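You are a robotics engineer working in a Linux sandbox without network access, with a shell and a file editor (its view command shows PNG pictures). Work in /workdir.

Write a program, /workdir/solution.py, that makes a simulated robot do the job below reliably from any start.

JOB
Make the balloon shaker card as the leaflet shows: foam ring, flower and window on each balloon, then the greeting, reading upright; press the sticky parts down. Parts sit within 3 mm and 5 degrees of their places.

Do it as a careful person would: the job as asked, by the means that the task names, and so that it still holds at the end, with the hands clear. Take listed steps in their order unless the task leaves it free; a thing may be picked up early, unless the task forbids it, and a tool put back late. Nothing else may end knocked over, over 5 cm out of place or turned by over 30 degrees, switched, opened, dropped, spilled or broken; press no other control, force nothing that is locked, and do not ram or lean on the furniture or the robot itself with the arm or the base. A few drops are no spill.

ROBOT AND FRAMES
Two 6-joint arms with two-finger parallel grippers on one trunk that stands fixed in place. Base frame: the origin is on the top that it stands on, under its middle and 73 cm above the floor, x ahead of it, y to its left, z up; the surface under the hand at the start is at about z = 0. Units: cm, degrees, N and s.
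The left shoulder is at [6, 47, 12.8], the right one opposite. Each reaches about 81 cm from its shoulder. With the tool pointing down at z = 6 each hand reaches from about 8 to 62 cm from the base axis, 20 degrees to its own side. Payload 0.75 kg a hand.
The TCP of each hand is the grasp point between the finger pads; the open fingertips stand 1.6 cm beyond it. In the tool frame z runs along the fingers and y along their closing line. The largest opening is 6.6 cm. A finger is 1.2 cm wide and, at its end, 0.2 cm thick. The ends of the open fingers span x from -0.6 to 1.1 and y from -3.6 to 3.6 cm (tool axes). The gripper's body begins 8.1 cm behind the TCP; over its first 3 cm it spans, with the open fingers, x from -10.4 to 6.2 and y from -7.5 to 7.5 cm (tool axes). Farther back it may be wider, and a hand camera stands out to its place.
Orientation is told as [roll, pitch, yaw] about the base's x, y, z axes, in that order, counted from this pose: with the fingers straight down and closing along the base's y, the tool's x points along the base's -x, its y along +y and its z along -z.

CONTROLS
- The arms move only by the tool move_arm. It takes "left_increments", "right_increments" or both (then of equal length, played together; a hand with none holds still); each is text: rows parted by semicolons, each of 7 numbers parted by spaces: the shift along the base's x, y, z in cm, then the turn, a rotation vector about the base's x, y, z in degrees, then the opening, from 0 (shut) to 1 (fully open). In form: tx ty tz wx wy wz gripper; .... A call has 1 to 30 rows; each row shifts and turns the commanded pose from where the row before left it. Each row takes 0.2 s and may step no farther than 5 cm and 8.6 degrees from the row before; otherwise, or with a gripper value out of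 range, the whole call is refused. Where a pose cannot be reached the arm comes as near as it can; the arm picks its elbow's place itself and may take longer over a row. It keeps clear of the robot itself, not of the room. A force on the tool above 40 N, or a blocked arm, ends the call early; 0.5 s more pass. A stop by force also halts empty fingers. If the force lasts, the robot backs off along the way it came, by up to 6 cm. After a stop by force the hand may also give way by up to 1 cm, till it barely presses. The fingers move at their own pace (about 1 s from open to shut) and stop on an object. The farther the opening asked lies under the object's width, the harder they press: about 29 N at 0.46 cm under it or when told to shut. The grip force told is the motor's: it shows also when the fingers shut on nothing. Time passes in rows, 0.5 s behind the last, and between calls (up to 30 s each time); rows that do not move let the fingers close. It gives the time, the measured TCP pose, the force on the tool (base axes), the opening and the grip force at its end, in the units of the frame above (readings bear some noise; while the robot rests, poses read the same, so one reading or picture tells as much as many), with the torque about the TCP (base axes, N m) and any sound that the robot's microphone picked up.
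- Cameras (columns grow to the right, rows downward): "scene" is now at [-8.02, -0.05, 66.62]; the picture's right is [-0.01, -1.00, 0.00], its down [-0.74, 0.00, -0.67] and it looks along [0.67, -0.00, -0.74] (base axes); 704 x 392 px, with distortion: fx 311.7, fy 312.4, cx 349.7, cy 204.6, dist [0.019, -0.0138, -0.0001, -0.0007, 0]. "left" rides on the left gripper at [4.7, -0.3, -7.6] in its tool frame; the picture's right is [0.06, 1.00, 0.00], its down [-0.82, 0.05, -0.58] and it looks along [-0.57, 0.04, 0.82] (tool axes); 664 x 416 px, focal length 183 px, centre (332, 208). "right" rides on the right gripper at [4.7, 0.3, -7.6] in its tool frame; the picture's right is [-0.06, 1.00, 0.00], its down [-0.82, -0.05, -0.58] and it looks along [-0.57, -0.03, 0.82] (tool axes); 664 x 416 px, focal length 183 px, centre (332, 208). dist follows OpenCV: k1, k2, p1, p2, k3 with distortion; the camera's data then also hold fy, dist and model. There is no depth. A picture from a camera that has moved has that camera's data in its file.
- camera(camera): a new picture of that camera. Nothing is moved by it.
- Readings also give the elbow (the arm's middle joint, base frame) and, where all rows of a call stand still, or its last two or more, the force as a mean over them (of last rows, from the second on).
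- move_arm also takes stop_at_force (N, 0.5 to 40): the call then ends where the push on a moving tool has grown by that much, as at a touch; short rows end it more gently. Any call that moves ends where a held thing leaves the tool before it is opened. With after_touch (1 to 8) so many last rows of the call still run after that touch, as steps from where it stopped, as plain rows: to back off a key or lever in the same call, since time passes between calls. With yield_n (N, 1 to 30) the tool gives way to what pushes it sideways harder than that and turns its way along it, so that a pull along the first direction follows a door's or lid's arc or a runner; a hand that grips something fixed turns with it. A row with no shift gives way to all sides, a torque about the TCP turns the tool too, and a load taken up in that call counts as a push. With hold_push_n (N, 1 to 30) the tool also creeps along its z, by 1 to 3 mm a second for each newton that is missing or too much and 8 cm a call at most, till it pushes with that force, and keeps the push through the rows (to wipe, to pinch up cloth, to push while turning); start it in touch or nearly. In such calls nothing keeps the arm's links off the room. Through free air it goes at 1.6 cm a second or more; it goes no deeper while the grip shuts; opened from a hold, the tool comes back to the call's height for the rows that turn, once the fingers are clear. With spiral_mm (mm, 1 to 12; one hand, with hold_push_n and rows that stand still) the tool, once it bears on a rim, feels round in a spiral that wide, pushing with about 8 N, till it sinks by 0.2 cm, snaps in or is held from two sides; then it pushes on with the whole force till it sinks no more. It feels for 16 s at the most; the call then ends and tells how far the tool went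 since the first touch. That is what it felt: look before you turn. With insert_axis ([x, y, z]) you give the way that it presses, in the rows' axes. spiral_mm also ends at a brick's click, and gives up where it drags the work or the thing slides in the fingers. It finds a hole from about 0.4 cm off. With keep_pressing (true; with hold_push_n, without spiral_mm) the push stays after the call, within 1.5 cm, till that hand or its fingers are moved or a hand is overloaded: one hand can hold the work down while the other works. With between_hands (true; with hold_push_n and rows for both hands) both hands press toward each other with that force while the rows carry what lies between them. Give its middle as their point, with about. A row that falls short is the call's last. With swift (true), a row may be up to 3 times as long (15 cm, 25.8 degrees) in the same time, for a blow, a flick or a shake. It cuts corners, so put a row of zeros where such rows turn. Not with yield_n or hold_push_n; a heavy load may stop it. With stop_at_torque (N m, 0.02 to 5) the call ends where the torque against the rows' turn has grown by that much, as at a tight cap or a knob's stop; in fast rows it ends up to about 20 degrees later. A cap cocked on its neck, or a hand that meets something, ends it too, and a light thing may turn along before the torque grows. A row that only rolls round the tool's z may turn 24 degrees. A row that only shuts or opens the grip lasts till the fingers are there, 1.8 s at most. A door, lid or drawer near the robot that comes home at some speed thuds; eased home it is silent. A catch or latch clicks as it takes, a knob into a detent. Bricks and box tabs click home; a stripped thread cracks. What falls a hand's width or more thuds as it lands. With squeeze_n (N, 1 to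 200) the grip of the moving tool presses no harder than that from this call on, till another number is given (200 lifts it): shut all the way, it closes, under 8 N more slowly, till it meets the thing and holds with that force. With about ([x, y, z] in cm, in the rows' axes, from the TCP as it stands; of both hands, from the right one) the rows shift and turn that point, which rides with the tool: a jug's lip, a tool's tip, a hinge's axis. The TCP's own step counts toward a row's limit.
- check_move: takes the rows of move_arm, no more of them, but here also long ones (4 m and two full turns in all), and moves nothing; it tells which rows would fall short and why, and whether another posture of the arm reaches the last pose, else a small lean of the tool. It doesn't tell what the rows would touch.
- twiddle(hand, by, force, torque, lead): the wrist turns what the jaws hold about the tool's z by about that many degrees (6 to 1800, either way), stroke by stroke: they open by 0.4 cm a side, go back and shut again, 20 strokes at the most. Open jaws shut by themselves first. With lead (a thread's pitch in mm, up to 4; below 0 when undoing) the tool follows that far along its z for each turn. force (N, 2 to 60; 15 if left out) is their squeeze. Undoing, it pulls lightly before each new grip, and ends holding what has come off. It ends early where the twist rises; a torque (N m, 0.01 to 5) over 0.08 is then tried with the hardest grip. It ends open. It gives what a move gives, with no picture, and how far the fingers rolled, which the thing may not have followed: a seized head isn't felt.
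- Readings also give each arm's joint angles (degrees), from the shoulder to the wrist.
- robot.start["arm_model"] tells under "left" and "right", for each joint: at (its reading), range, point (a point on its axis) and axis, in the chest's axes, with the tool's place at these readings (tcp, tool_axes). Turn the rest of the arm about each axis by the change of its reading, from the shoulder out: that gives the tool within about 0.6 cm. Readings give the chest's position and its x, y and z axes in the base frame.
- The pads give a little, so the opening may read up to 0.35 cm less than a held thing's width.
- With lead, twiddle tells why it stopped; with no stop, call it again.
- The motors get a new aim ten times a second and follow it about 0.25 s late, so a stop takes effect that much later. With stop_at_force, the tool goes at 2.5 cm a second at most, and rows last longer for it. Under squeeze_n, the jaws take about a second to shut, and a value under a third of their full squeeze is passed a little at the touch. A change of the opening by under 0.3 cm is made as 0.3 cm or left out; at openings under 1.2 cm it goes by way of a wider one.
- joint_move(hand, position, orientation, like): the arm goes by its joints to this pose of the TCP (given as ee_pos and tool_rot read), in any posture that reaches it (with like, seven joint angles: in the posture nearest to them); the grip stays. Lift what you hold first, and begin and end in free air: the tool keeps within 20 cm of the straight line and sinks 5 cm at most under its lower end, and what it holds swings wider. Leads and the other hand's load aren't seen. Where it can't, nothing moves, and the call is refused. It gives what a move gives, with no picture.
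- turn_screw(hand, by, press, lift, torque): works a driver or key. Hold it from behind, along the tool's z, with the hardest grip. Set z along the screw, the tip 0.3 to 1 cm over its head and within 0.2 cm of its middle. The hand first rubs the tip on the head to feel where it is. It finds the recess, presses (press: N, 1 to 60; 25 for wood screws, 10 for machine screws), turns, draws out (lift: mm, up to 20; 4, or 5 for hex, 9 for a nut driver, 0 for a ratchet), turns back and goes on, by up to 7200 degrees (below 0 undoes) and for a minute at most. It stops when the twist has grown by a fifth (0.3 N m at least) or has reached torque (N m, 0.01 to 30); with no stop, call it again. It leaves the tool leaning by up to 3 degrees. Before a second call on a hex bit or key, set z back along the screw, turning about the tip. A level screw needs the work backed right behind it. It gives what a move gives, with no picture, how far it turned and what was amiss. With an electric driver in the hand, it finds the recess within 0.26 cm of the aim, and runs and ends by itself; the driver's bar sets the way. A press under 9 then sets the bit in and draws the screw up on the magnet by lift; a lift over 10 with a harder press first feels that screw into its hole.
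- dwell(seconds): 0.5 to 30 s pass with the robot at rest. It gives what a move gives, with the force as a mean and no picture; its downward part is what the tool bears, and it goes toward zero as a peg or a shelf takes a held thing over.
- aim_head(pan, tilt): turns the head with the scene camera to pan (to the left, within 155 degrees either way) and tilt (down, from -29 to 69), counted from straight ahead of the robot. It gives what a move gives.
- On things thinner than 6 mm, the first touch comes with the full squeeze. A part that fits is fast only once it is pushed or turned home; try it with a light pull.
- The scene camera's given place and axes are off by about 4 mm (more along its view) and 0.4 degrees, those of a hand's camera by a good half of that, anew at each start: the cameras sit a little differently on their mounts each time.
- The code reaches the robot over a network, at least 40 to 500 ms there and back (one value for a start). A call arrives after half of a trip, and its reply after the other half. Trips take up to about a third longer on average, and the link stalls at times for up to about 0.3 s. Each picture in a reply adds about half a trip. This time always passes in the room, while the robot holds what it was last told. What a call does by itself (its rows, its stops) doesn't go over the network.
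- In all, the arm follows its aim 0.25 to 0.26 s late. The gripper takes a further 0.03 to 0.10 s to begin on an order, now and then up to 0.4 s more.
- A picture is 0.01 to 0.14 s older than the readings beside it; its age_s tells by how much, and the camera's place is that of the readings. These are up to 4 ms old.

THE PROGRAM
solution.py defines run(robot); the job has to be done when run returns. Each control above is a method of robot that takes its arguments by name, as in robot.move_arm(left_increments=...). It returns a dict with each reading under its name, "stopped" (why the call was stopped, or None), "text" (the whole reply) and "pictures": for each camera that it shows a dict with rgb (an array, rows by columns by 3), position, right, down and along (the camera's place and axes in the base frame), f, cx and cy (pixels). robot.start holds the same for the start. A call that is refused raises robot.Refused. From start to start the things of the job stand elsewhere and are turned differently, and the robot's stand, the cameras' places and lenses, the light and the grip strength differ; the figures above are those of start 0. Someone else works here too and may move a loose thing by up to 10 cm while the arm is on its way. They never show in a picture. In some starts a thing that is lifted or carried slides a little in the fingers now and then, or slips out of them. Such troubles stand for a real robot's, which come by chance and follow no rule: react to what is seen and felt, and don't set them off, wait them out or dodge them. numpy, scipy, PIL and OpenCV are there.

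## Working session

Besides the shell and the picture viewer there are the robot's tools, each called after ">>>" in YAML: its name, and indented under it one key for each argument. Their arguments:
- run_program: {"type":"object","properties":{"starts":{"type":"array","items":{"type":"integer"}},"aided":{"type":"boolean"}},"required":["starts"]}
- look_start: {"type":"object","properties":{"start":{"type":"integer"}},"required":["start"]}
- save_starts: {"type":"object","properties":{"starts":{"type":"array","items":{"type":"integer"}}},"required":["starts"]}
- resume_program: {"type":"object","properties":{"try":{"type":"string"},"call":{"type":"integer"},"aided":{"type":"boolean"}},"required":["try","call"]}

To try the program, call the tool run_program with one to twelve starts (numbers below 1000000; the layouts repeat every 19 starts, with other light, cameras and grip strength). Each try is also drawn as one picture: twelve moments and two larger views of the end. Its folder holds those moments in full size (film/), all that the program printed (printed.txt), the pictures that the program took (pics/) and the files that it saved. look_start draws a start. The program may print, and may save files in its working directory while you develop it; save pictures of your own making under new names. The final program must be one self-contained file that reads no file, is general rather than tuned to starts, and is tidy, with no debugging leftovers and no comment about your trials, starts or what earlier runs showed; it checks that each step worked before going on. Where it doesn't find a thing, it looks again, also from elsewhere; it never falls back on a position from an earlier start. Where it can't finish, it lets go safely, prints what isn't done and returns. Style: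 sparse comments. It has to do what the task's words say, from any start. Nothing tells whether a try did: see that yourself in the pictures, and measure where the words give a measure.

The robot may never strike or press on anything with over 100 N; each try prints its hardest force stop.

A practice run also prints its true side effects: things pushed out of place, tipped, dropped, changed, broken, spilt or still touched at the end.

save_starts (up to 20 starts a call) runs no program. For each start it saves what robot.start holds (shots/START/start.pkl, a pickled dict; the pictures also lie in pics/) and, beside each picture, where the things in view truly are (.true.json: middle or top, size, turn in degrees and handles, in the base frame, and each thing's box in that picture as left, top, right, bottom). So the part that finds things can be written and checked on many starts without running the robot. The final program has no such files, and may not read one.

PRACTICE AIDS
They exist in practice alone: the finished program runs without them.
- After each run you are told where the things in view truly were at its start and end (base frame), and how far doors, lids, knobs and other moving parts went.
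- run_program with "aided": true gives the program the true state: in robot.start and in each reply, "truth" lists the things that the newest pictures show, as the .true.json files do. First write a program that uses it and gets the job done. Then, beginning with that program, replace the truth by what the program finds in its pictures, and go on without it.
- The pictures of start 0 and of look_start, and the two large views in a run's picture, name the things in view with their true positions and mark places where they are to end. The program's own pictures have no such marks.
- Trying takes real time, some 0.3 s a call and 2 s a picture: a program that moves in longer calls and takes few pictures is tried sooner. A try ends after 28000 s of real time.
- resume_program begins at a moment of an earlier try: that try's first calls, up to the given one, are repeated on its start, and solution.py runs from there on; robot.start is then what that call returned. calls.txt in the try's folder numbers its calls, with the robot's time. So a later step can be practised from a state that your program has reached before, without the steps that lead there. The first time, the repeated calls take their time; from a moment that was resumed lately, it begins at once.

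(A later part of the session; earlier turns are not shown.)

View /tmp/a.png

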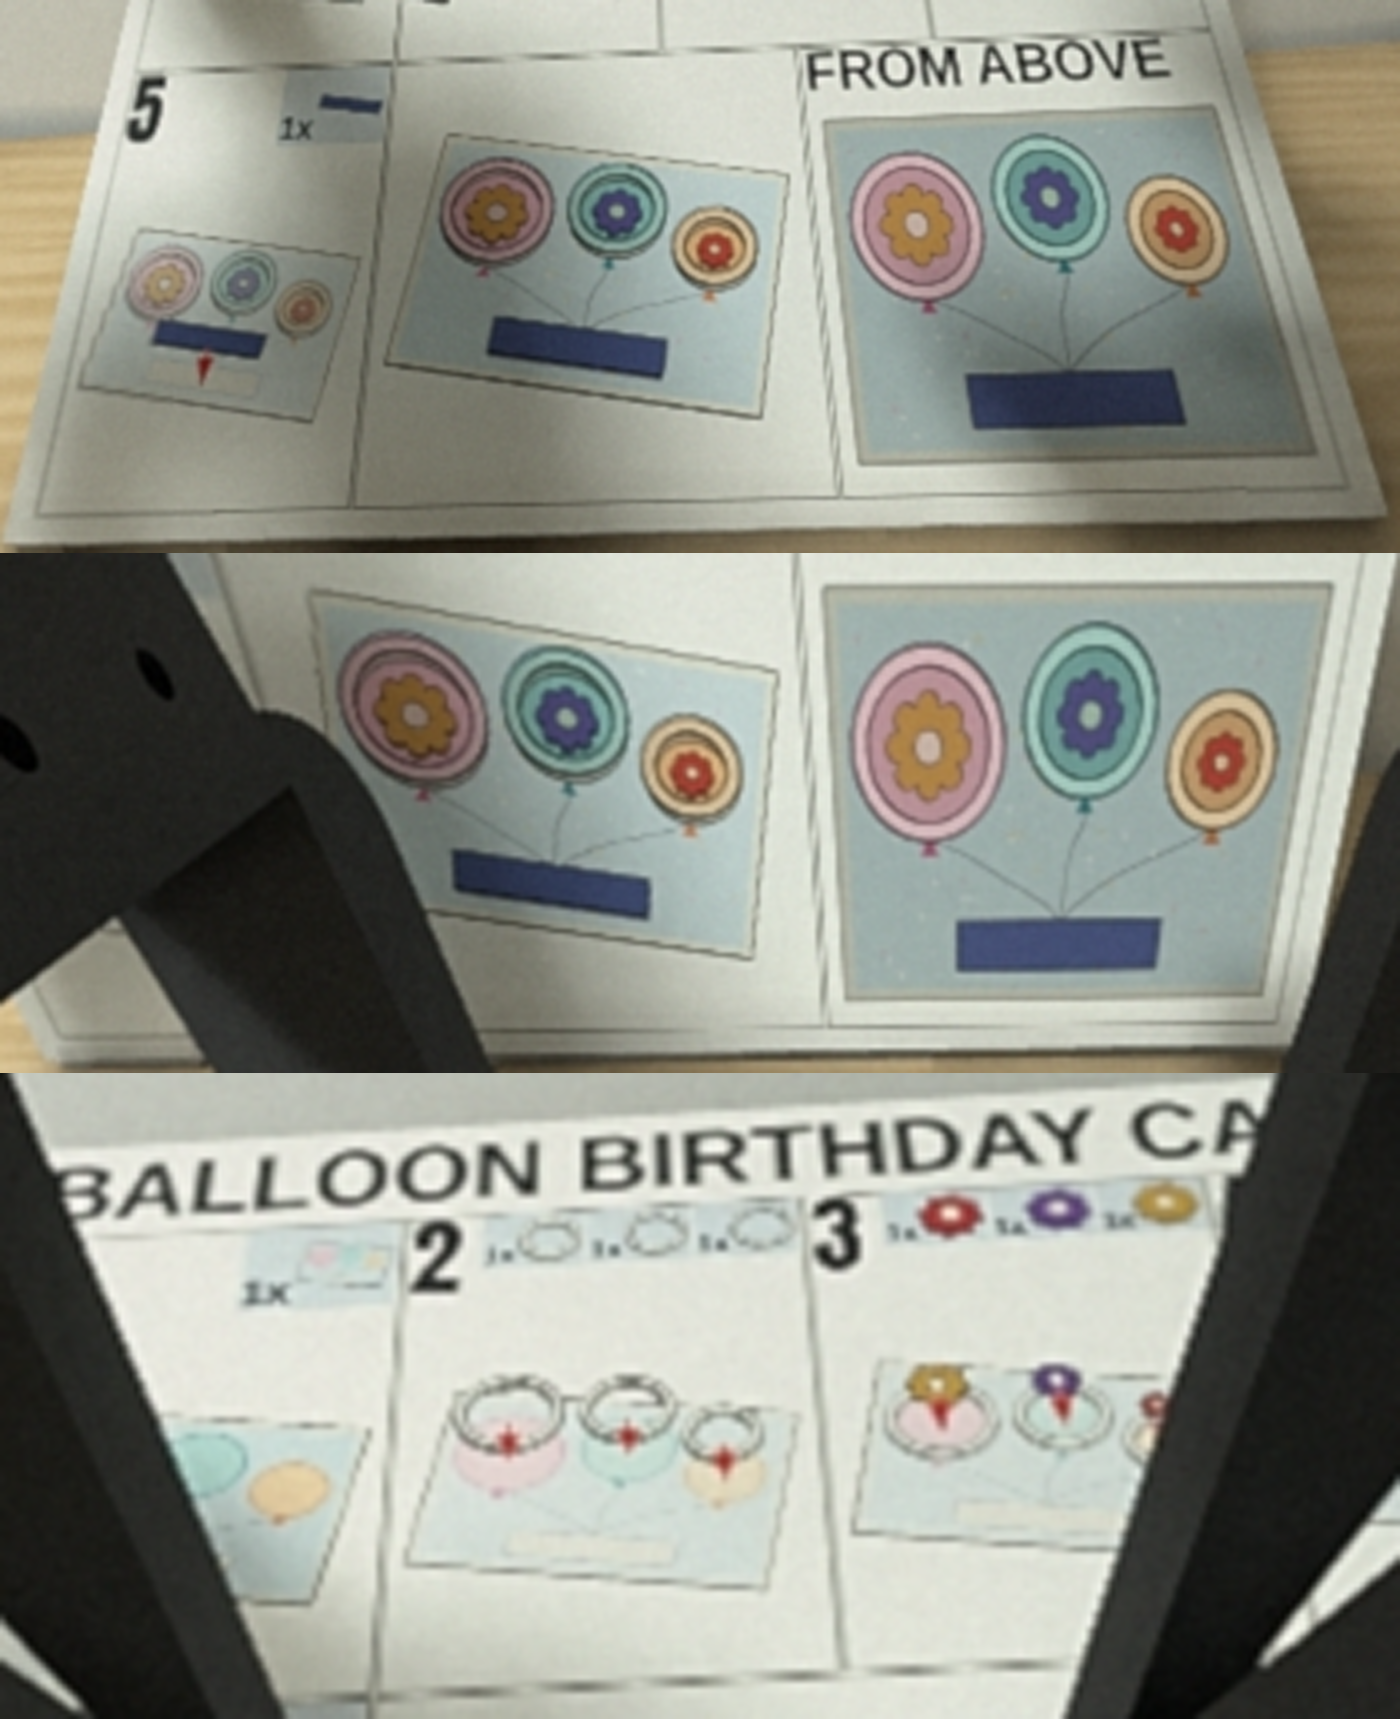

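View /tmp/b.png

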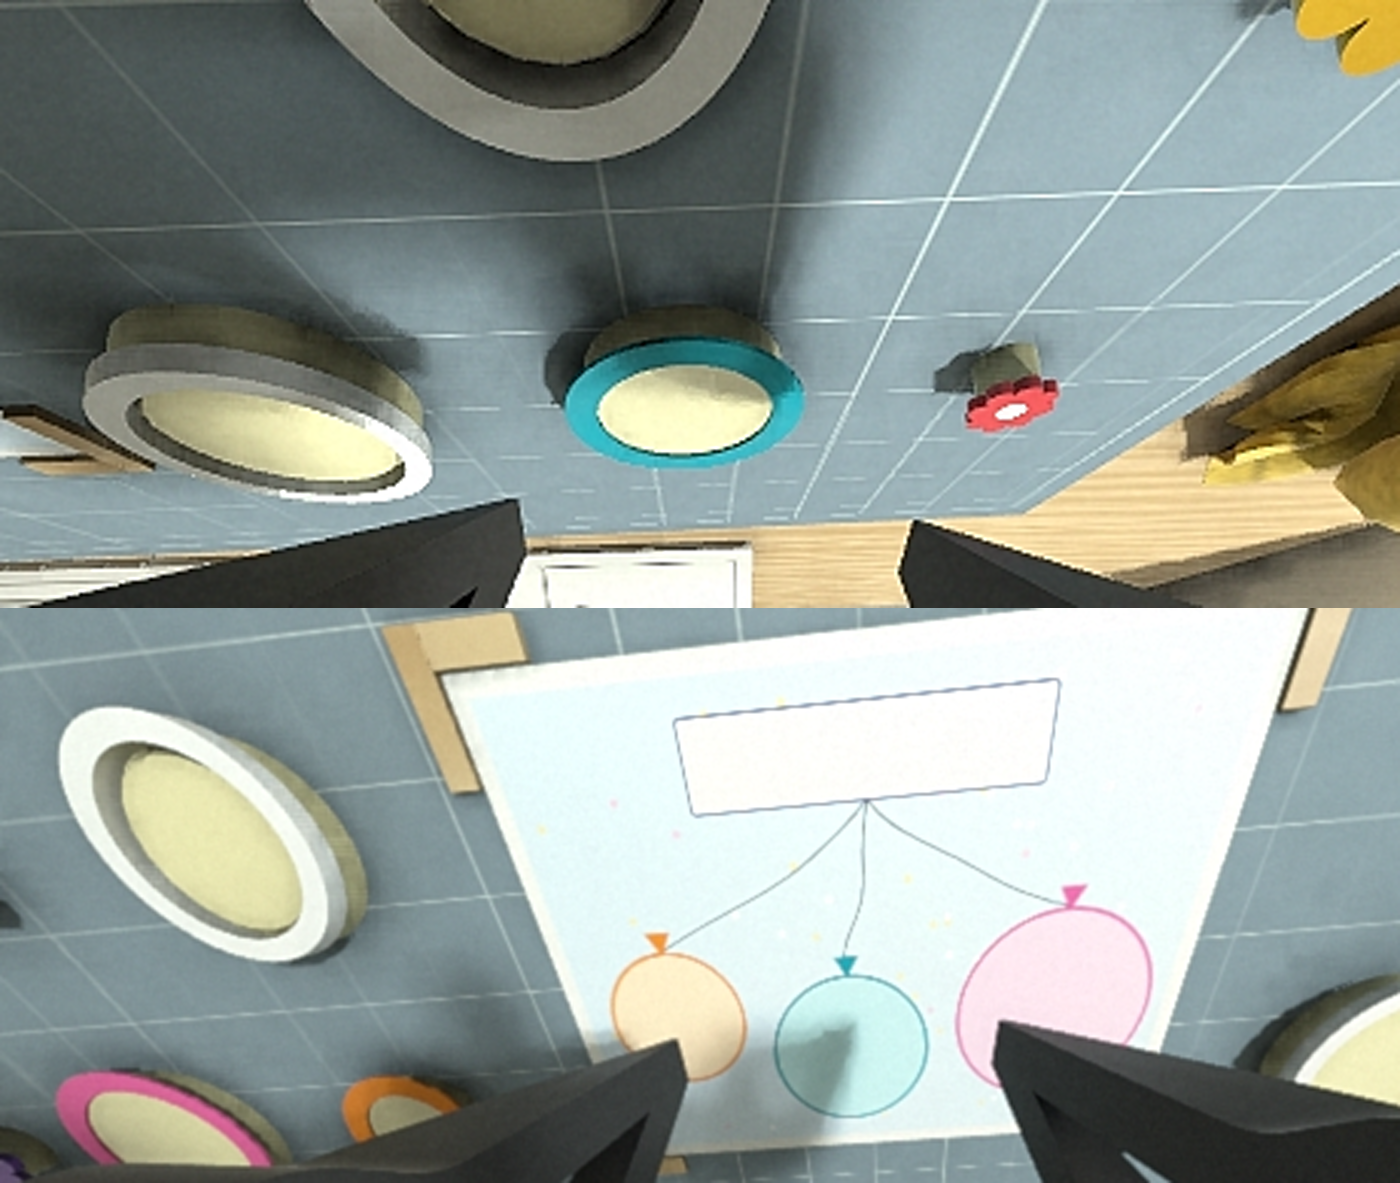

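```bash
cd /workdir; cat > solution.py <<'EOF'
import numpy as np, pickle
from scipy.spatial.transform import Rotation as Rot
R0=np.diag([-1.,1,-1])
def rmat(rpy): return Rot.from_euler('xyz',rpy,degrees=True).as_matrix()@R0
def run(robot):
    s=robot.start
    cmd={h:[np.array(s[h+'_ee_pos'],float),rmat(s[h+'_tool_rot'])] for h in('left','right')}
    log=[]
    def go(h,p,rpy,g=1,step=3.0,hold=2,tag='',**kw):
        p=np.array(p,float);R=rmat(rpy)
        d=p-cmd[h][0]; w=Rot.from_matrix(R@cmd[h][1].T).as_rotvec(degrees=True)
        n=int(max(1,np.ceil(np.linalg.norm(d)/step),np.ceil(np.linalg.norm(w)/7)))
        rows=[list(d/n)+list(w/n)+[g]]*n+[[0]*6+[g]]*hold
        r=robot.move_arm(**{h+'_increments':';'.join(' '.join('%.4f'%v for v in x) for x in rows)},**kw)
        cmd[h]=[p,R]
        r.pop('truth',None)
        log.append(dict(tag=tag,h=h,p=p,rpy=rpy,r=r))
        return r
    go('right',[35,-35,25],[0,0,0])
    h='left'
    c=np.array([32,2,8.]); rpy=[0,0,-90]
    go(h,c+[0,0,8],rpy); go(h,c,rpy)
    for k in range(4):
        r=robot.dwell(seconds=1); log.append(dict(tag='dwell',h=h,p=c,rpy=rpy,r=r))
    for ax in range(3):
        e=np.eye(3)[ax]
        for v in list(np.arange(0.25,2.01,0.25))+list(np.arange(1.75,-2.01,-0.25))+[-1,0]:
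            go(h,c+e*v,rpy,tag='ax%d'%ax,hold=1)
    rng=np.random.default_rng(0)
    for k in range(40):
        go(h,c+rng.normal(size=3)*0.8,np.array(rpy)+rng.normal(size=3)*1.5,tag='rnd',hold=1)
    pickle.dump((s['arm_model'],log),open('log.pkl','wb'))
EOF
```

```text
(no output)
```

>>> run_program:
  starts: [0]

```text
start 0: the program ran to its end; ended at 136 s after 125 calls; force stops 0; side effects: none; picture: runs/005_start0/film.png
truly, at the start (base frame, cm): large sticky foam ring middle [33.5, 15.5, 2.9], turned -90.0 degrees; gold flower charm middle [25.5, 31.0, 2.8], turned -90.0 degrees; pink balloon window middle [33.5, -23.0, 2.7], turned -90.0 degrees; medium sticky foam ring middle [25.5, -14.5, 2.9], turned -90.0 degrees; purple flower charm middle [33.5, -30.0, 2.8], turned -90.0 degrees; teal balloon window middle [33.5, 24.0, 2.7], turned -90.0 degrees; small sticky foam ring middle [25.5, 23.0, 2.9], turned -90.0 degrees; red flower charm middle [33.5, 31.0, 2.8], turned -90.0 degrees; orange balloon window middle [33.5, -14.5, 2.7], turned -90.0 degrees; blue greeting strip middle [25.5, -25.7, 2.8], turned -90.0 degrees; printed balloon card middle [29.2, 0.5, 1.8], turned -90.0 degrees; shaker card board middle [32.0, 0.5, 1.4], turned -90.0 degrees; shaker card leaflet middle [59.2, -0.8, 13.3], turned -82.0 degrees
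truly, at the end (base frame, cm): large sticky foam ring middle [33.5, 15.5, 2.9], turned -90.0 degrees; gold flower charm middle [25.5, 31.0, 2.8], turned -90.0 degrees; pink balloon window middle [33.5, -23.0, 2.7], turned -90.0 degrees; medium sticky foam ring middle [25.5, -14.5, 2.9], turned -90.0 degrees; purple flower charm middle [33.5, -30.0, 2.8], turned -90.0 degrees; teal balloon window middle [33.5, 24.0, 2.7], turned -90.0 degrees; small sticky foam ring middle [25.5, 23.0, 2.9], turned -90.0 degrees; red flower charm middle [33.5, 31.0, 2.8], turned -90.0 degrees; orange balloon window middle [33.5, -14.5, 2.7], turned -90.0 degrees; blue greeting strip middle [25.5, -25.7, 2.8], turned -90.0 degrees; printed balloon card middle [29.2, 0.5, 1.8], turned -90.0 degrees; shaker card board middle [32.0, 0.5, 1.4], turned -90.0 degrees; shaker card leaflet middle [59.2, -0.8, 13.3], turned -82.0 degrees
```

```bash
cd /workdir/dev; cat > kin.py <<'EOF'
import numpy as np
from scipy.spatial.transform import Rotation as Rot
R0=np.diag([-1.,1,-1])
def rmat(rpy): return Rot.from_euler('xyz',rpy,degrees=True).as_matrix()@R0
IDX=[0,1,3,4,5,6]
class Kin:
    def __init__(s,m,chest=(0,0,12.8)):
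        s.at=np.array(m['at'])[IDX]; s.pt=np.array(m['point'])[IDX]+chest; a=np.array(m['axis'])[IDX]; s.ax=a/np.linalg.norm(a,axis=1)[:,None]
        s.tcp=np.array(m['tcp'])+chest; U,_,V=np.linalg.svd(np.array(m['tool_axes']).T); s.R=U@V
    def fk(s,q,jac=False):
        R=np.eye(3);t=np.zeros(3);A=[];P=[]
        for i in range(6):
            A.append(R@s.ax[i]);P.append(R@s.pt[i]+t)
            Ri=Rot.from_rotvec(s.ax[i]*np.radians(q[i]-s.at[i])).as_matrix()
            t=t+R@(s.pt[i]-Ri@s.pt[i]);R=R@Ri
        p=R@s.tcp+t
        if jac:
            A=np.array(A);P=np.array(P)
            return p,R@s.R,np.vstack([np.cross(A,p-P).T*np.pi/180,A.T])
        return p,R@s.R
    def ik(s,p,R,q):
        q=np.array(q,float)
        for _ in range(20):
            p0,Rr,J=s.fk(q,True)
            e=np.r_[p-p0,Rot.from_matrix(R@Rr.T).as_rotvec(degrees=True)]
            dq=np.linalg.solve(J,e); q+=dq*min(1,20/np.abs(dq).max())
            if np.abs(dq).max()<1e-4:break
        return q
EOF
cat > an1.py <<'EOF'
import pickle,sys
from kin import *
np.set_printoptions(precision=2,suppress=True,linewidth=200)
m,log=pickle.load(open(sys.argv[1],'rb'))
K=Kin(m['left'])
for i,l in enumerate(log[1:]):
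    r=l['r'];q=np.array(r['left_joint angles'])[IDX]
    p,R=K.fk(q)
    qc=K.ik(l['p'],rmat(l['rpy']),q)
    qm=K.ik(np.array(r['left_ee_pos']),rmat(r['left_tool_rot']),q)
    if i<60 or i>105: print(l['tag'],l['p'],np.array(r['left_ee_pos']),'fk',p-r['left_ee_pos'],'q',qm[:3],'qc-q',qc-qm,'F',np.array(r['left_wrist_force']).round())
EOF
python3 an1.py ../runs/005_start0/log.pkl | sed 's/  */ /g'
```

```text
 [32. 2. 16.] [31.99 2.22 16.79] fk [ 0.06 0.03 -0.04] q [59.36 35.19 49.34] qc-q [ 0.63 -0.29 2. -1.36 -2.38 -0.1 ] F [-0. 1. 4.]
 [32. 2. 8.] [31.87 2.29 8.75] fk [ 0.05 0.02 -0.01] q [59.45 35.35 64.47] qc-q [ 0.55 0.79 0.05 -1.34 -1.16 0.58] F [ 4. -5. 6.]
dwell [32. 2. 8.] [31.86 2.31 8.7 ] fk [ 0.03 0.04 -0.01] q [59.43 35.42 64.43] qc-q [ 0.56 0.71 0.09 -1.38 -1.26 0.6 ] F [-2. 2. 3.]
dwell [32. 2. 8.] [31.87 2.33 8.65] fk [0.02 0.02 0.04] q [59.41 35.42 64.54] qc-q [ 0.58 0.72 -0.02 -1.38 -1.16 0.62] F [-1. 3. 2.]
dwell [32. 2. 8.] [31.86 2.33 8.62] fk [ 0.05 -0.01 -0.02] q [59.42 35.42 64.6 ] qc-q [ 0.57 0.72 -0.07 -1.38 -1.1 0.61] F [-1. 4. 3.]
dwell [32. 2. 8.] [31.84 2.31 8.59] fk [0.07 0.01 0.01] q [59.47 35.51 64.49] qc-q [ 0.52 0.62 0.04 -1.33 -1.2 0.55] F [-2. 3. 2.]
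ax0 [32.25 2. 8. ] [31.87 2.34 8.45] fk [ 0.03 -0. -0.03] q [59.41 35.66 64.5 ] qc-q [ 0.34 0.76 -0.49 -1.36 -0.96 0.58] F [-9. 14. -2.]
ax0 [32.5 2. 8. ] [32.1 2.29 8.41] fk [ 0.04 -0.01 0. ] q [59.22 36.05 63.9 ] qc-q [ 0.3 0.67 -0.4 -1.36 -0.95 0.53] F [-11. 17. -4.]
ax0 [32.75 2. 8. ] [32.33 2.27 8.38] fk [ 0.03 -0.01 0.06] q [59.02 36.38 63.38] qc-q [ 0.27 0.64 -0.41 -1.35 -0.92 0.49] F [-11. 16. -3.]
ax0 [33. 2. 8.] [32.65 2.27 8.42] fk [0.02 0.02 0.02] q [58.72 36.75 62.65] qc-q [ 0.33 0.57 -0.21 -1.35 -1.06 0.55] F [-11. 17. -4.]
ax0 [33.25 2. 8. ] [32.87 2.29 8.4 ] fk [-0. 0.02 -0.03] q [58.5 36.99 62.26] qc-q [ 0.32 0.64 -0.37 -1.35 -0.97 0.53] F [-12. 18. -3.]
ax0 [33.5 2. 8. ] [33.11 2.3 8.37] fk [-0.02 -0. 0.02] q [58.27 37.28 61.8 ] qc-q [ 0.31 0.66 -0.47 -1.34 -0.9 0.52] F [-11. 17. -3.]
ax0 [33.75 2. 8. ] [33.33 2.33 8.36] fk [0.05 0.01 0.02] q [58.05 37.5 61.43] qc-q [ 0.3 0.75 -0.66 -1.34 -0.81 0.5 ] F [-11. 17. -3.]
ax0 [34. 2. 8.] [33.67 2.27 8.37] fk [-0.02 -0.01 -0.03] q [57.77 38.06 60.42] qc-q [ 0.35 0.52 -0.22 -1.33 -1.01 0.54] F [-12. 18. -4.]
ax0 [33.75 2. 8. ] [33.68 2.26 8.37] fk [0.05 0.04 0.02] q [57.77 38.09 60.36] qc-q [ 0.59 0.16 0.41 -1.33 -1.29 0.77] F [ 0. -1. 2.]
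ax0 [33.5 2. 8. ] [33.46 2.3 8.12] fk [0.04 0.03 0.02] q [57.94 38.13 60.79] qc-q [ 0.64 -0.19 0.55 -1.35 -1.43 0.83] F [ 6. -9. 4.]
ax0 [33.25 2. 8. ] [33.2 2.3 7.83] fk [-0.01 0.01 0.05] q [58.16 38.14 61.33] qc-q [ 0.66 -0.51 0.56 -1.42 -1.39 0.87] F [ 6. -8. 1.]
ax0 [33. 2. 8.] [32.9 2.27 7.62] fk [-0.02 0.02 0. ] q [58.46 38.09 61.82] qc-q [ 0.59 -0.77 0.62 -1.4 -1.4 0.8 ] F [ 8. -13. 2.]
ax0 [32.75 2. 8. ] [32.66 2.3 7.36] fk [-0.03 -0.02 0.01] q [58.69 38.1 62.31] qc-q [ 0.59 -1.09 0.66 -1.34 -1.44 0.8 ] F [ 9. -14. 1.]
ax0 [32.5 2. 8. ] [32.43 2.33 7.11] fk [-0.03 -0.01 0.01] q [58.86 38.1 62.81] qc-q [ 0.66 -1.38 0.69 -1.41 -1.44 0.97] F [ 10. -16. 2.]
ax0 [32.25 2. 8. ] [32.22 2.36 6.88] fk [ 0.04 0.01 -0.02] q [59.05 38.08 63.31] qc-q [ 0.71 -1.65 0.71 -1.4 -1.41 1.03] F [ 11. -18. 1.]
ax0 [32. 2. 8.] [31.89 2.45 6.6 ] fk [ 0.01 0. -0.01] q [59.33 37.89 64.19] qc-q [ 0.66 -1.75 0.33 -1.35 -1.23 0.88] F [ 10. -15. -2.]
ax0 [31.75 2. 8. ] [31.64 2.44 6.67] fk [ 0.04 0.02 -0.01] q [59.57 37.59 64.6 ] qc-q [ 0.66 -1.73 0.43 -1.36 -1.34 0.88] F [ 12. -19. 0.]
ax0 [31.5 2. 8. ] [31.43 2.43 6.65] fk [-0.03 -0.02 0.02] q [59.78 37.37 65.02] qc-q [ 0.7 -1.8 0.5 -1.37 -1.34 0.93] F [ 12. -18. 0.]
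ax0 [31.25 2. 8. ] [31.1 2.42 6.69] fk [-0.02 0.01 -0.05] q [60.1 37. 65.61] qc-q [ 0.62 -1.71 0.4 -1.39 -1.33 0.86] F [ 12. -20. 0.]
ax0 [31. 2. 8.] [30.87 2.4 6.68] fk [-0.01 0.05 -0.02] q [60.33 36.79 66. ] qc-q [ 0.63 -1.77 0.48 -1.4 -1.35 0.87] F [ 12. -19. 1.]
ax0 [30.75 2. 8. ] [30.6 2.37 6.78] fk [ 0.01 -0.02 0.05] q [60.61 36.5 66.32] qc-q [ 0.6 -1.75 0.64 -1.41 -1.52 0.94] F [ 11. -19. 0.]
ax0 [30.5 2. 8. ] [30.37 2.41 6.8 ] fk [-0. 0.02 -0.06] q [60.82 36.06 67.06] qc-q [ 0.63 -1.57 0.36 -1.38 -1.28 0.98] F [ 10. -16. -0.]
ax0 [30.25 2. 8. ] [30.13 2.4 6.65] fk [-0.04 -0.01 0.07] q [61.08 35.96 67.52] qc-q [ 0.62 -1.74 0.36 -1.35 -1.18 0.87] F [ 11. -18. 0.]
ax0 [30. 2. 8.] [29.91 2.37 6.7 ] fk [-0. -0.02 0.04] q [61.31 35.76 67.78] qc-q [ 0.63 -1.8 0.55 -1.36 -1.31 0.89] F [ 10. -19. -0.]
ax0 [31. 2. 8.] [30.53 2.47 7.04] fk [0.01 0.02 0.01] q [60.64 35.71 67.19] qc-q [ 0.32 -0.69 -0.7 -1.35 -0.74 0.57] F [-5. 7. -5.]
ax0 [32. 2. 8.] [31.59 2.33 8.15] fk [-0.03 -0.01 -0.04] q [59.69 35.66 65.09] qc-q [ 0.3 0.48 -0.56 -1.35 -0.81 0.54] F [-9. 16. -2.]
ax1 [32. 2.25 8. ] [31.72 2.38 8.14] fk [ 0.01 -0.01 0.02] q [59.54 35.72 65.01] qc-q [ 0.32 -0.07 0.39 -1.35 -1.21 0.56] F [ 4. -5. 4.]
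ax1 [32. 2.5 8. ] [31.75 2.59 7.87] fk [-0.04 0. -0.02] q [59.38 35.75 65.49] qc-q [ 0.33 -0.59 0.76 -1.37 -1.44 0.58] F [ 6. -11. 3.]
ax1 [32. 2.75 8. ] [31.7 2.94 7.37] fk [ 0. 0.01 -0.02] q [59.23 35.71 66.55] qc-q [ 0.34 -1.03 0.54 -1.37 -1.37 0.6 ] F [ 7. -15. 2.]
ax1 [32. 3. 8.] [31.65 3.16 7.07] fk [ 0.02 0.02 -0.02] q [59.15 35.66 67.23] qc-q [ 0.29 -1.46 0.69 -1.38 -1.45 0.54] F [ 9. -16. 1.]
ax1 [32. 3.25 8. ] [31.67 3.46 6.82] fk [0.03 0.02 0. ] q [58.95 35.52 67.97] qc-q [ 0.34 -1.79 0.77 -1.39 -1.56 0.6 ] F [ 11. -19. -0.]
ax1 [32. 3.5 8. ] [31.56 3.77 6.76] fk [ 0.07 -0. 0.04] q [58.88 34.86 69.25] qc-q [ 0.27 -1.59 0.29 -1.39 -1.28 0.64] F [ 11. -19. 1.]
ax1 [32. 3.75 8. ] [31.6 3.97 6.79] fk [-0.01 0.03 0.01] q [58.72 34.52 69.79] qc-q [ 0.28 -1.71 0.55 -1.39 -1.42 0.56] F [ 9. -18. -0.]
ax1 [32. 4. 8.] [31.63 4.19 6.81] fk [-0.05 -0.01 -0.01] q [58.56 34.15 70.41] qc-q [ 0.29 -1.79 0.71 -1.38 -1.51 0.57] F [ 10. -18. -0.]
ax1 [32. 3.75 8. ] [31.63 4.2 6.84] fk [ 0.03 0.02 -0.04] q [58.56 34.11 70.41] qc-q [ 0.44 -1.3 -0.07 -1.38 -1.21 0.73] F [ 2. -3. -4.]
ax1 [32. 3.5 8. ] [31.76 4.01 7.19] fk [0.02 0.01 0.05] q [58.53 34.08 69.76] qc-q [ 0.62 -0.81 -0.22 -1.42 -1.11 0.91] F [-5. 8. -5.]
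ax1 [32. 3.25 8. ] [31.79 3.76 7.53] fk [0.04 0.02 0.06] q [58.67 34.02 69.18] qc-q [ 0.62 -0.29 -0.45 -1.37 -0.91 0.91] F [-6. 10. -4.]
ax1 [32. 3. 8.] [31.83 3.46 8.02] fk [-0.01 -0.01 0.03] q [58.79 34.04 68.18] qc-q [ 0.64 0.16 -0.26 -1.41 -1.09 0.92] F [-7. 13. -4.]
ax1 [32. 2.75 8. ] [31.92 3.13 8.43] fk [-0. -0.01 0.04] q [58.89 34.13 67.22] qc-q [ 0.68 0.55 -0.13 -1.41 -1.03 0.96] F [-9. 17. -4.]
ax1 [32. 2.5 8. ] [31.88 2.88 8.42] fk [-0.03 -0. -0.04] q [59.08 34.57 66.48] qc-q [ 0.64 0.59 -0.23 -1.41 -0.96 0.91] F [-10. 17. -3.]
ax1 [32. 2.25 8. ] [31.89 2.69 8.41] fk [-0.04 0.02 -0.03] q [59.19 35.02 65.71] qc-q [ 0.66 0.63 -0.32 -1.36 -1. 0.91] F [-10. 18. -3.]
ax1 [32. 2. 8.] [31.92 2.47 8.41] fk [-0.01 -0.03 0.07] q [59.27 35.41 65.02] qc-q [ 0.72 0.73 -0.49 -1.41 -0.83 0.97] F [-9. 16. -3.]
ax1 [32. 1.75 8. ] [31.91 2.23 8.4 ] fk [ 0. 0.02 -0.01] q [59.44 35.95 64.1 ] qc-q [ 0.7 0.69 -0.45 -1.36 -0.91 0.93] F [-9. 18. -4.]
ax1 [32. 1.5 8. ] [31.88 2.02 8.37] fk [-0.04 -0.01 0.02] q [59.58 36.35 63.46] qc-q [ 0.69 0.8 -0.71 -1.36 -0.76 0.91] F [-10. 17. -3.]
ax1 [32. 1.25 8. ] [31.86 1.76 8.34] fk [ 0.03 -0.01 0.06] q [59.73 36.79 62.73] qc-q [ 0.68 0.87 -0.9 -1.41 -0.56 0.91] F [-10. 18. -3.]
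ax1 [32. 1. 8.] [31.83 1.43 8.41] fk [0.01 0.04 0.01] q [59.95 37.48 61.37] qc-q [ 0.58 0.71 -0.48 -1.36 -0.9 0.79] F [-9. 19. -3.]
ax1 [32. 0.75 8. ] [31.87 1.2 8.37] fk [ 0.03 -0.02 -0.03] q [60.01 38.07 60.4 ] qc-q [ 0.66 0.65 -0.46 -1.45 -0.91 0.87] F [-10. 18. -4.]
ax1 [32. 0.5 8. ] [31.85 0.92 8.43] fk [-0.01 -0.01 0.01] q [60.19 38.5 59.51] qc-q [ 0.61 0.76 -0.54 -1.41 -0.79 0.8 ] F [-10. 20. -4.]
ax1 [32. 0.25 8. ] [31.92 0.64 8.37] fk [-0.02 -0.01 0.04] q [60.29 39.3 58.2 ] qc-q [ 0.64 0.51 -0.22 -1.36 -0.95 0.81] F [-10. 19. -3.]
ax1 [32. 0. 8.] [31.89 0.4 8.32] fk [ 0.02 0.02 -0. ] q [60.45 39.81 57.38] qc-q [ 0.61 0.56 -0.41 -1.36 -0.81 0.78] F [-10. 19. -4.]
ax1 [32. 1. 8.] [31.62 1.28 6.69] fk [ 0.02 -0.01 0.04] q [60.21 39.84 60.51] qc-q [ 0.33 -1.66 0.39 -1.44 -1.27 0.53] F [ 11. -20. 1.]
ax1 [32. 2. 8.] [31.63 2.29 6.64] fk [ 0.04 0.02 -0. ] q [59.67 37.88 64.13] qc-q [ 0.33 -1.75 0.4 -1.37 -1.3 0.55] F [ 11. -19. -0.]
ax2 [32. 2. 8.25] [31.64 2.31 6.66] fk [0.01 0.03 0.02] q [59.65 37.85 64.15] qc-q [ 0.35 -1.82 0.07 -1.37 -0.9 0.57] F [ 4. -8. -5.]
ax2 [32. 2. 8.5] [31.59 2.41 6.69] fk [ 0.03 -0.02 0.04] q [59.61 37.8 64.19] qc-q [ 0.38 -1.87 -0.27 -1.44 -0.78 0.6 ] F [ 1. -2. -6.]
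rnd [32.29 3.06 7.99] [31.82 3.49 7.05] fk [-0.02 -0.04 0.04] q [59.58 36. 66.69] qc-q [ 0.47 -0.72 -0.58 -1.77 -0.77 1.17] F [-4. 7. -6.]
rnd [30.11 2.98 8.27] [29.96 3.43 7.09] fk [ 0.04 -0.01 0.03] q [61.05 33.82 70.43] qc-q [ 0.59 -1.58 0.37 -1.25 -1.42 0.9 ] F [ 10. -17. -0.]
rnd [32.26 1.71 6.48] [31.77 2.21 6.76] fk [0.06 0.03 0.04] q [59.34 36.36 66.57] qc-q [ 0.29 0.58 -0.49 -1.25 -1.48 0.68] F [-10. 14. -0.]
rnd [31.77 2.07 7.32] [31.6 2.48 7.02] fk [0.03 0.02 0.01] q [59.34 36.39 66.03] qc-q [ 0.59 -0.03 -0.57 -1.37 -0.53 0.53] F [-6. 8. -3.]
rnd [32.24 1.92 7.05] [31.88 2.27 7.41] fk [ 0.02 -0.03 0.05] q [58.5 38.43 61.75] qc-q [ 0.3 0.65 -0.55 -1.14 -0.93 0.89] F [-11. 18. -4.]
rnd [31.58 1.81 9.45] [31.52 2.11 7.8 ] fk [-0. 0.02 -0.02] q [59.8 37.88 61.89] qc-q [ 0.71 -2.3 0.8 -1.55 -1.34 0.86] F [ 9. -13. -2.]
rnd [33.32 2.73 8.85] [32.88 3.11 8.03] fk [ 0.01 0.01 -0.01] q [58.19 37.7 61.78] qc-q [ 0.43 -0.85 -0.14 -1.64 -1.22 1.06] F [-8. 9. -6.]
rnd [32.49 1.88 6.82] [32.31 2.35 5.43] fk [ 0.02 -0.02 0.05] q [59.01 36.82 68.36] qc-q [ 0.53 -1.86 0.6 -1.17 -1.64 0.82] F [ 11. -18. -1.]
rnd [31.84 1.17 8.49] [31.67 1.66 8.56] fk [-0.01 -0.03 0.08] q [59.77 36.61 62.62] qc-q [ 0.62 0.48 -0.74 -1.33 -0.68 0.81] F [-8. 16. -4.]
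rnd [31.62 3.11 8.28] [31.24 3.32 7. ] fk [ 0.03 0.02 -0.01] q [58.64 33.88 70.51] qc-q [ 0.24 -1.97 0.87 -1.25 -1.78 0.48] F [ 10. -18. -0.]
rnd [32.87 1.96 7.77] [32.5 2.51 8.08] fk [ 0.04 -0. 0.05] q [59.03 34.28 67.64] qc-q [ 0.59 0.74 -0.66 -1.69 -1.21 1.03] F [-9. 15. -1.]
rnd [31.62 2.47 7.47] [31.35 2.58 7.35] fk [ 0.03 0.02 -0.01] q [59.03 34.27 69.14] qc-q [ 0.29 -0.46 0.54 -1.29 -1.31 0.79] F [ 6. -10. 2.]
rnd [32.64 1.62 8.13] [32.23 1.91 8.43] fk [0.05 0.03 0.02] q [58.57 37.47 61.41] qc-q [ 0.25 0.41 -0.21 -1.25 -1.19 0.78] F [-9. 16. -2.]
rnd [32.11 3.85 7.37] [31.8 4.12 6.06] fk [ 0.01 0.05 -0.02] q [58.53 34.49 71.27] qc-q [ 0.54 -1.91 0.71 -1.78 -1.54 0.83] F [ 11. -18. -0.]
rnd [31.99 1.55 7.31] [31.73 1.96 7.68] fk [ 0.01 0.03 -0.07] q [61.14 34.88 67.41] qc-q [ 0.58 0.49 -0.05 -1.7 -1.41 0.8 ] F [-8. 17. -3.]
rnd [31.48 2.54 7.6 ] [31.25 2.74 7.64] fk [ 0.04 -0.01 0.01] q [60.86 34.83 67.54] qc-q [ 0.31 0.09 -0.06 -1.14 -0.74 1.02] F [-2. 2. -1.]
rnd [31.62 1.2 7.44] [31.28 1.54 7.81] fk [-0.06 -0.03 0.01] q [60.14 39.11 59.7 ] qc-q [ 0.22 0.67 -0.53 -0.94 -0.88 0.69] F [-10. 18. -4.]
rnd [31. 1.05 6.59] [30.59 1.38 5.25] fk [ 0.03 -0. 0.01] q [59.84 36.96 68.6 ] qc-q [ 0.22 -1.86 0.67 -1.12 -1.71 0.43] F [ 12. -19. -0.]
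```

```bash
cd /workdir/dev; cat > rect0.py <<'EOF'
import pickle,cv2,numpy as np
from scipy.optimize import least_squares
from scipy.spatial.transform import Rotation as Rot
log=pickle.load(open('../runs/004_start3/log.pkl','rb'))
def cam(p): return np.array([p['right'],p['down'],p['along']]).T, np.array(p['position'])
def rect(p,R,t,x0,x1,y0,y1,s,z):
    X,Y=np.meshgrid(np.arange(x1,x0,-1/s),np.arange(y1,y0,-1/s),indexing='ij')
    c=(np.stack([X,Y,X*0+z],-1)-t)@R
    u=c[...,0]/c[...,2]*p['f']+p['cx'];v=c[...,1]/c[...,2]*p['f']+p['cy']
    u[c[...,2]<0]=-5
    return cv2.remap(p['rgb'][...,::-1].copy(),u.astype('f4'),v.astype('f4'),cv2.INTER_CUBIC)
ims=[]
for i,h in ((7,'right'),(9,'right'),(17,'left')):
    p=log[i][1]['pictures'][h]
    R,t=cam(p); print(t)
    im=rect(p,R,t,18,46,-49,30,17,1.7)
    for pt in [(20,-46.5),(44,-46.5),(44,27.5),(20,27.5),(29.2-6.35,-9.5-8.9),(29.2+6.35,-9.5-8.9),(29.2-6.35,-9.5+8.9),(29.2+6.35,-9.5+8.9)]:
        cv2.circle(im,(int((30-pt[1])*17),int((46-pt[0])*17)),3,(0,0,255),-1)
    ims.append(im)
cv2.imwrite('/tmp/a.png',np.vstack(ims))
EOF
python3 rect0.py
```

```text
[30.3  -9.58 20.77]
[ 20.73 -24.58  16.21]
[20.53 12.78 16.73]
```

View /tmp/a.png

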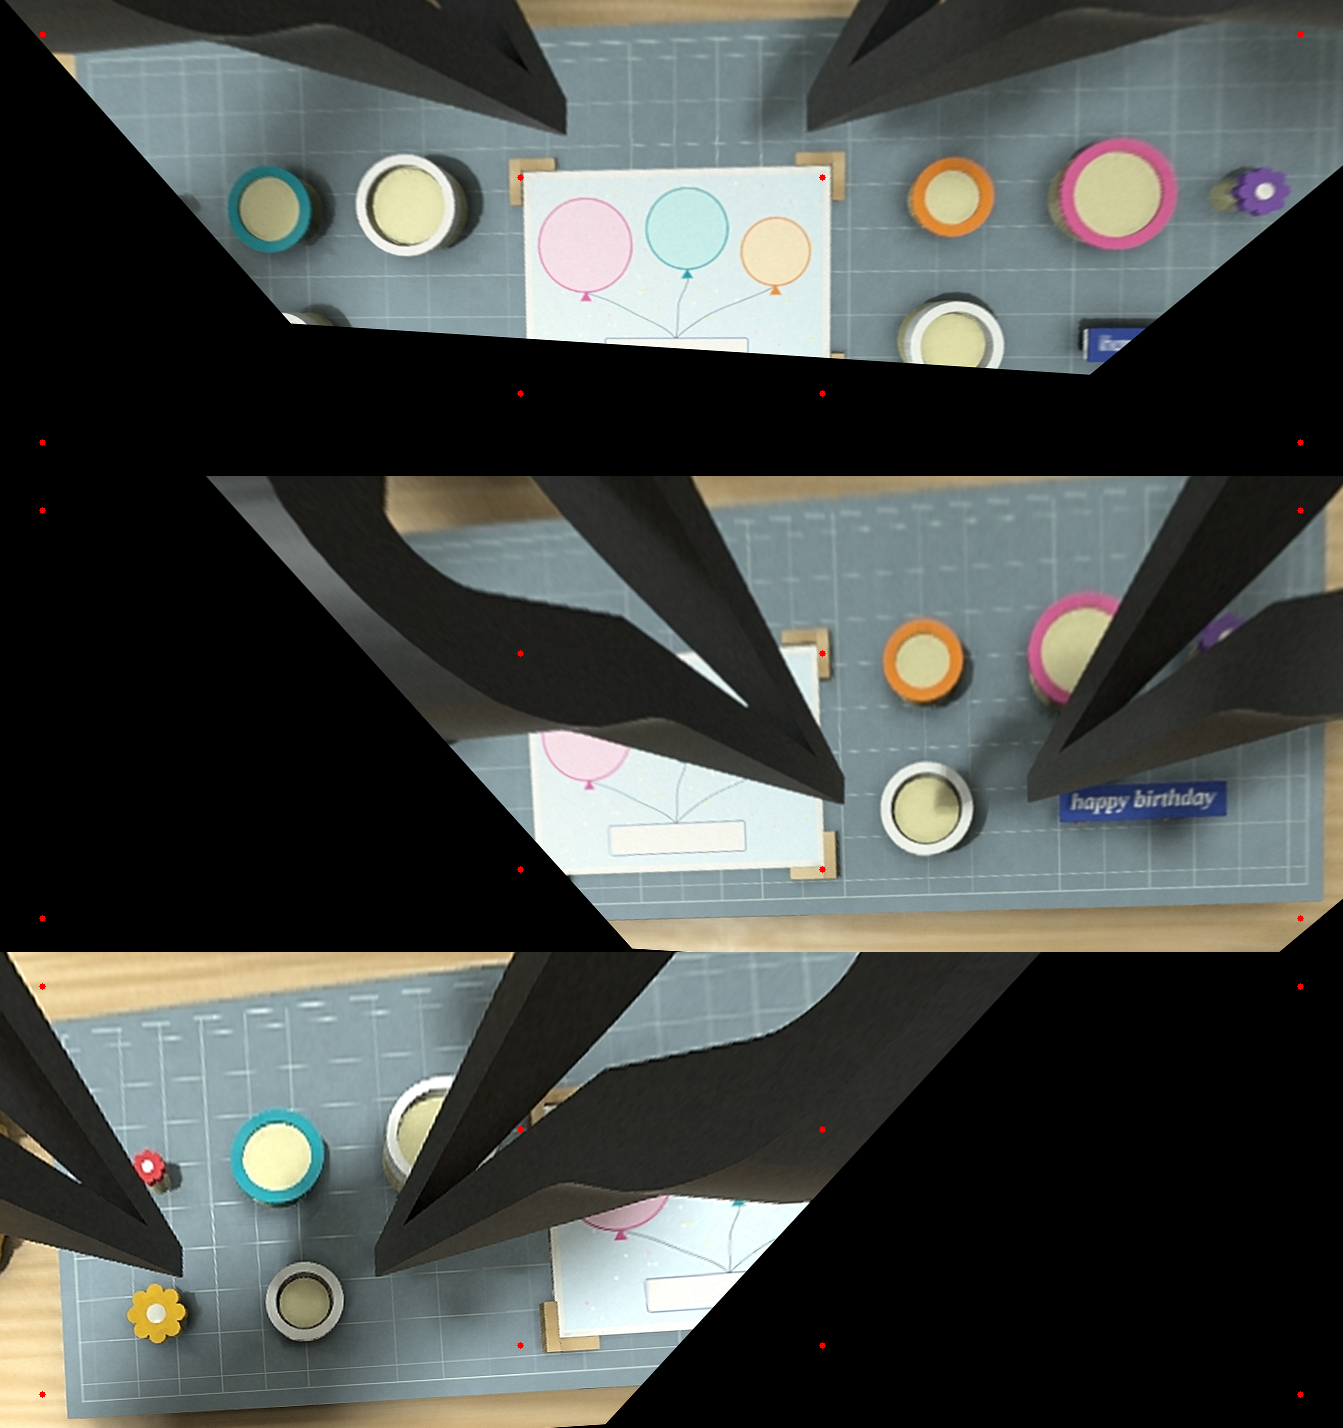

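```bash
cd /workdir/dev; cat > rect1.py <<'EOF'
exec(open('rect0.py').read().split('ims=[]')[0])
# manual correspondences picked in the nominal rectified views (col,row of the montage)
def back(p,col,row,z=1.7):
    R,t=cam(p);P=np.array([46-row/17,30-col/17,z]);c=(P-t)@R
    return c[:2]/c[2]*p['f']+[p['cx'],p['cy']]
sets={(7,'right'):[((524,172),(35.55,-.6,1.8)),((829,166),(35.55,-18.4,1.8)),((269,208),(33.5,14,2.7)),((404,205),(33.5,5.5,3.1)),((953,196),(33.5,-24.5,2.7)),((1118,193),(33.5,-33,2.7)),((1265,190),(33.5,-40,2.9))],
(9,'right'):[((816,646-476),(35.55,-18.4,1.8)),((824,866-476),(22.85,-18.4,1.8)),((923,660-476),(33.5,-24.5,2.7)),((927,808-476),(25.5,-24.5,3.1)),((1143,801-476),(25.5,-35.7,2.9)),((1323,899-476),(20,-46.5,1.7))],
(17,'left'):[((147,1166-952),(33.5,21,2.9)),((156,1313-952),(25.5,21,2.9)),((277,1156-952),(33.5,14,2.7)),((305,1301-952),(25.5,13,3.1)),((559,1337-952),(22.85,-.6,1.8)),((68,1417-952),(20,27.5,1.7))]}
ims=[]
for (i,h),c in sets.items():
    p=log[i][1]['pictures'][h];R,t=cam(p)
    uv=np.array([back(p,*a) for a,b in c]);P=np.array([b for a,b in c])
    def f(x):
        cc=(P-t-x[3:])@(Rot.from_rotvec(x[:3]).as_matrix()@R)
        return (cc[:,:2]/cc[:,2:]*p['f']+[p['cx'],p['cy']]-uv).ravel()
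    s=least_squares(f,np.zeros(6));print(np.degrees(s.x[:3]).round(2),s.x[3:].round(2),s.fun.round(1))
    R2=Rot.from_rotvec(s.x[:3]).as_matrix()@R;t2=t+s.x[3:]
    im=rect(p,R2,t2,18,46,-49,30,17,1.7);ims.append(im)
    g=rect(p,R2,t2,18,46,-49,30,50,1.7).astype('f4')[...,1]
    rid=g-cv2.GaussianBlur(g,(0,0),8);rid=np.clip(rid,-10,15)
    from scipy.signal import find_peaks
    px=rid[:,500:3500].mean(1);py=rid[200:1200].mean(0)
    print('x',[(round(46-k/50-32,2),round(float(px[k]),1)) for k in find_peaks(px,prominence=1.5,distance=15)[0]])
    print('y',[(round(30-k/50+9.5,2),round(float(py[k]),1)) for k in find_peaks(py,prominence=2.5,distance=15)[0]])
cv2.imwrite('/tmp/a.png',np.vstack(ims))
EOF
python3 rect1.py
```

```text
[ 2.03  0.17 -0.61] [-0.4  -0.47 -0.1 ] [ 0.4 -0.1 -0.1  0.2  0.4 -0.3 -0.8  0.4  0.3 -0.1 -0.  -0.1 -0.1  0.1]
x [(np.float64(12.26), 0.9), (np.float64(11.12), 3.2), (np.float64(10.14), 2.5), (np.float64(7.56), 3.9), (np.float64(5.66), 0.3), (np.float64(5.04), 7.4), (np.float64(4.3), 1.3), (np.float64(3.52), 5.1), (np.float64(2.5), 2.5), (np.float64(-0.04), 3.8), (np.float64(-2.5), 8.5), (np.float64(-3.66), 1.0), (np.float64(-5.0), 6.1), (np.float64(-6.18), 2.2), (np.float64(-7.42), 1.3)]
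y [(np.float64(22.4), 1.4), (np.float64(18.74), 1.9), (np.float64(11.36), 1.3), (np.float64(9.7), 1.2), (np.float64(8.82), 7.1), (np.float64(2.52), 3.2), (np.float64(-0.02), 2.2), (np.float64(-2.54), 3.4), (np.float64(-5.02), 3.1), (np.float64(-7.54), 2.5), (np.float64(-8.82), 8.0), (np.float64(-9.64), 0.8), (np.float64(-10.02), 4.0), (np.float64(-18.0), 1.6)]
[ 1.16  0.56 -1.9 ] [-0.21 -0.04 -0.21] [-0.1  0.2 -0.1 -0.4  0.2 -0.1 -0.3  0.3  0.4  0.5 -0.  -0.3]
x [(np.float64(7.6), 1.0), (np.float64(-0.76), 1.0), (np.float64(-2.52), 2.1), (np.float64(-5.02), 2.2), (np.float64(-6.38), 2.3), (np.float64(-7.5), 2.5), (np.float64(-8.12), 2.2), (np.float64(-9.0), 3.7), (np.float64(-9.48), 0.4), (np.float64(-9.98), 4.0), (np.float64(-10.44), -0.0), (np.float64(-10.94), 4.5), (np.float64(-11.94), 2.3), (np.float64(-13.5), 1.5)]
y [(np.float64(8.42), 4.4), (np.float64(-5.1), 2.2), (np.float64(-8.72), 5.9), (np.float64(-9.38), 4.2), (np.float64(-10.04), 8.7), (np.float64(-14.96), 3.0), (np.float64(-17.48), 1.9), (np.float64(-22.44), 2.8), (np.float64(-27.5), 1.7), (np.float64(-32.54), 1.6), (np.float64(-35.2), 2.5), (np.float64(-36.24), 2.6)]
[ 2.97 -0.08 -3.42] [ 0.58  0.38 -0.39] [-0.6  0.2 -0.4  0.3  0.2  0.4  0.7  0.7  0.1 -0.5 -0.1 -0.7]
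x [(np.float64(11.92), 2.1), (np.float64(10.74), 1.5), (np.float64(9.86), 1.1), (np.float64(7.36), 1.9), (np.float64(4.94), 1.8), (np.float64(2.42), 1.0), (np.float64(-0.06), 1.4), (np.float64(-2.52), 2.1), (np.float64(-2.98), 1.0), (np.float64(-5.04), 3.3), (np.float64(-6.42), 1.3), (np.float64(-7.52), 3.9), (np.float64(-9.04), 1.6), (np.float64(-10.02), 6.4), (np.float64(-10.46), 0.1), (np.float64(-11.02), 6.3), (np.float64(-11.92), 4.2)]
y [(np.float64(37.16), 4.8), (np.float64(36.76), 0.2), (np.float64(36.08), 5.6), (np.float64(35.14), 1.6), (np.float64(32.54), 6.9), (np.float64(31.14), 0.8), (np.float64(30.06), 10.0), (np.float64(29.3), 0.7), (np.float64(27.54), 14.9), (np.float64(25.38), 0.7), (np.float64(24.98), 10.7), (np.float64(24.16), 2.0), (np.float64(22.52), 7.3), (np.float64(20.44), 1.9), (np.float64(17.56), 5.0), (np.float64(16.82), 1.7), (np.float64(15.04), 5.6), (np.float64(10.14), 1.6), (np.float64(9.42), 2.7), (np.float64(8.74), 3.3), (np.float64(2.76), 2.5)]
```

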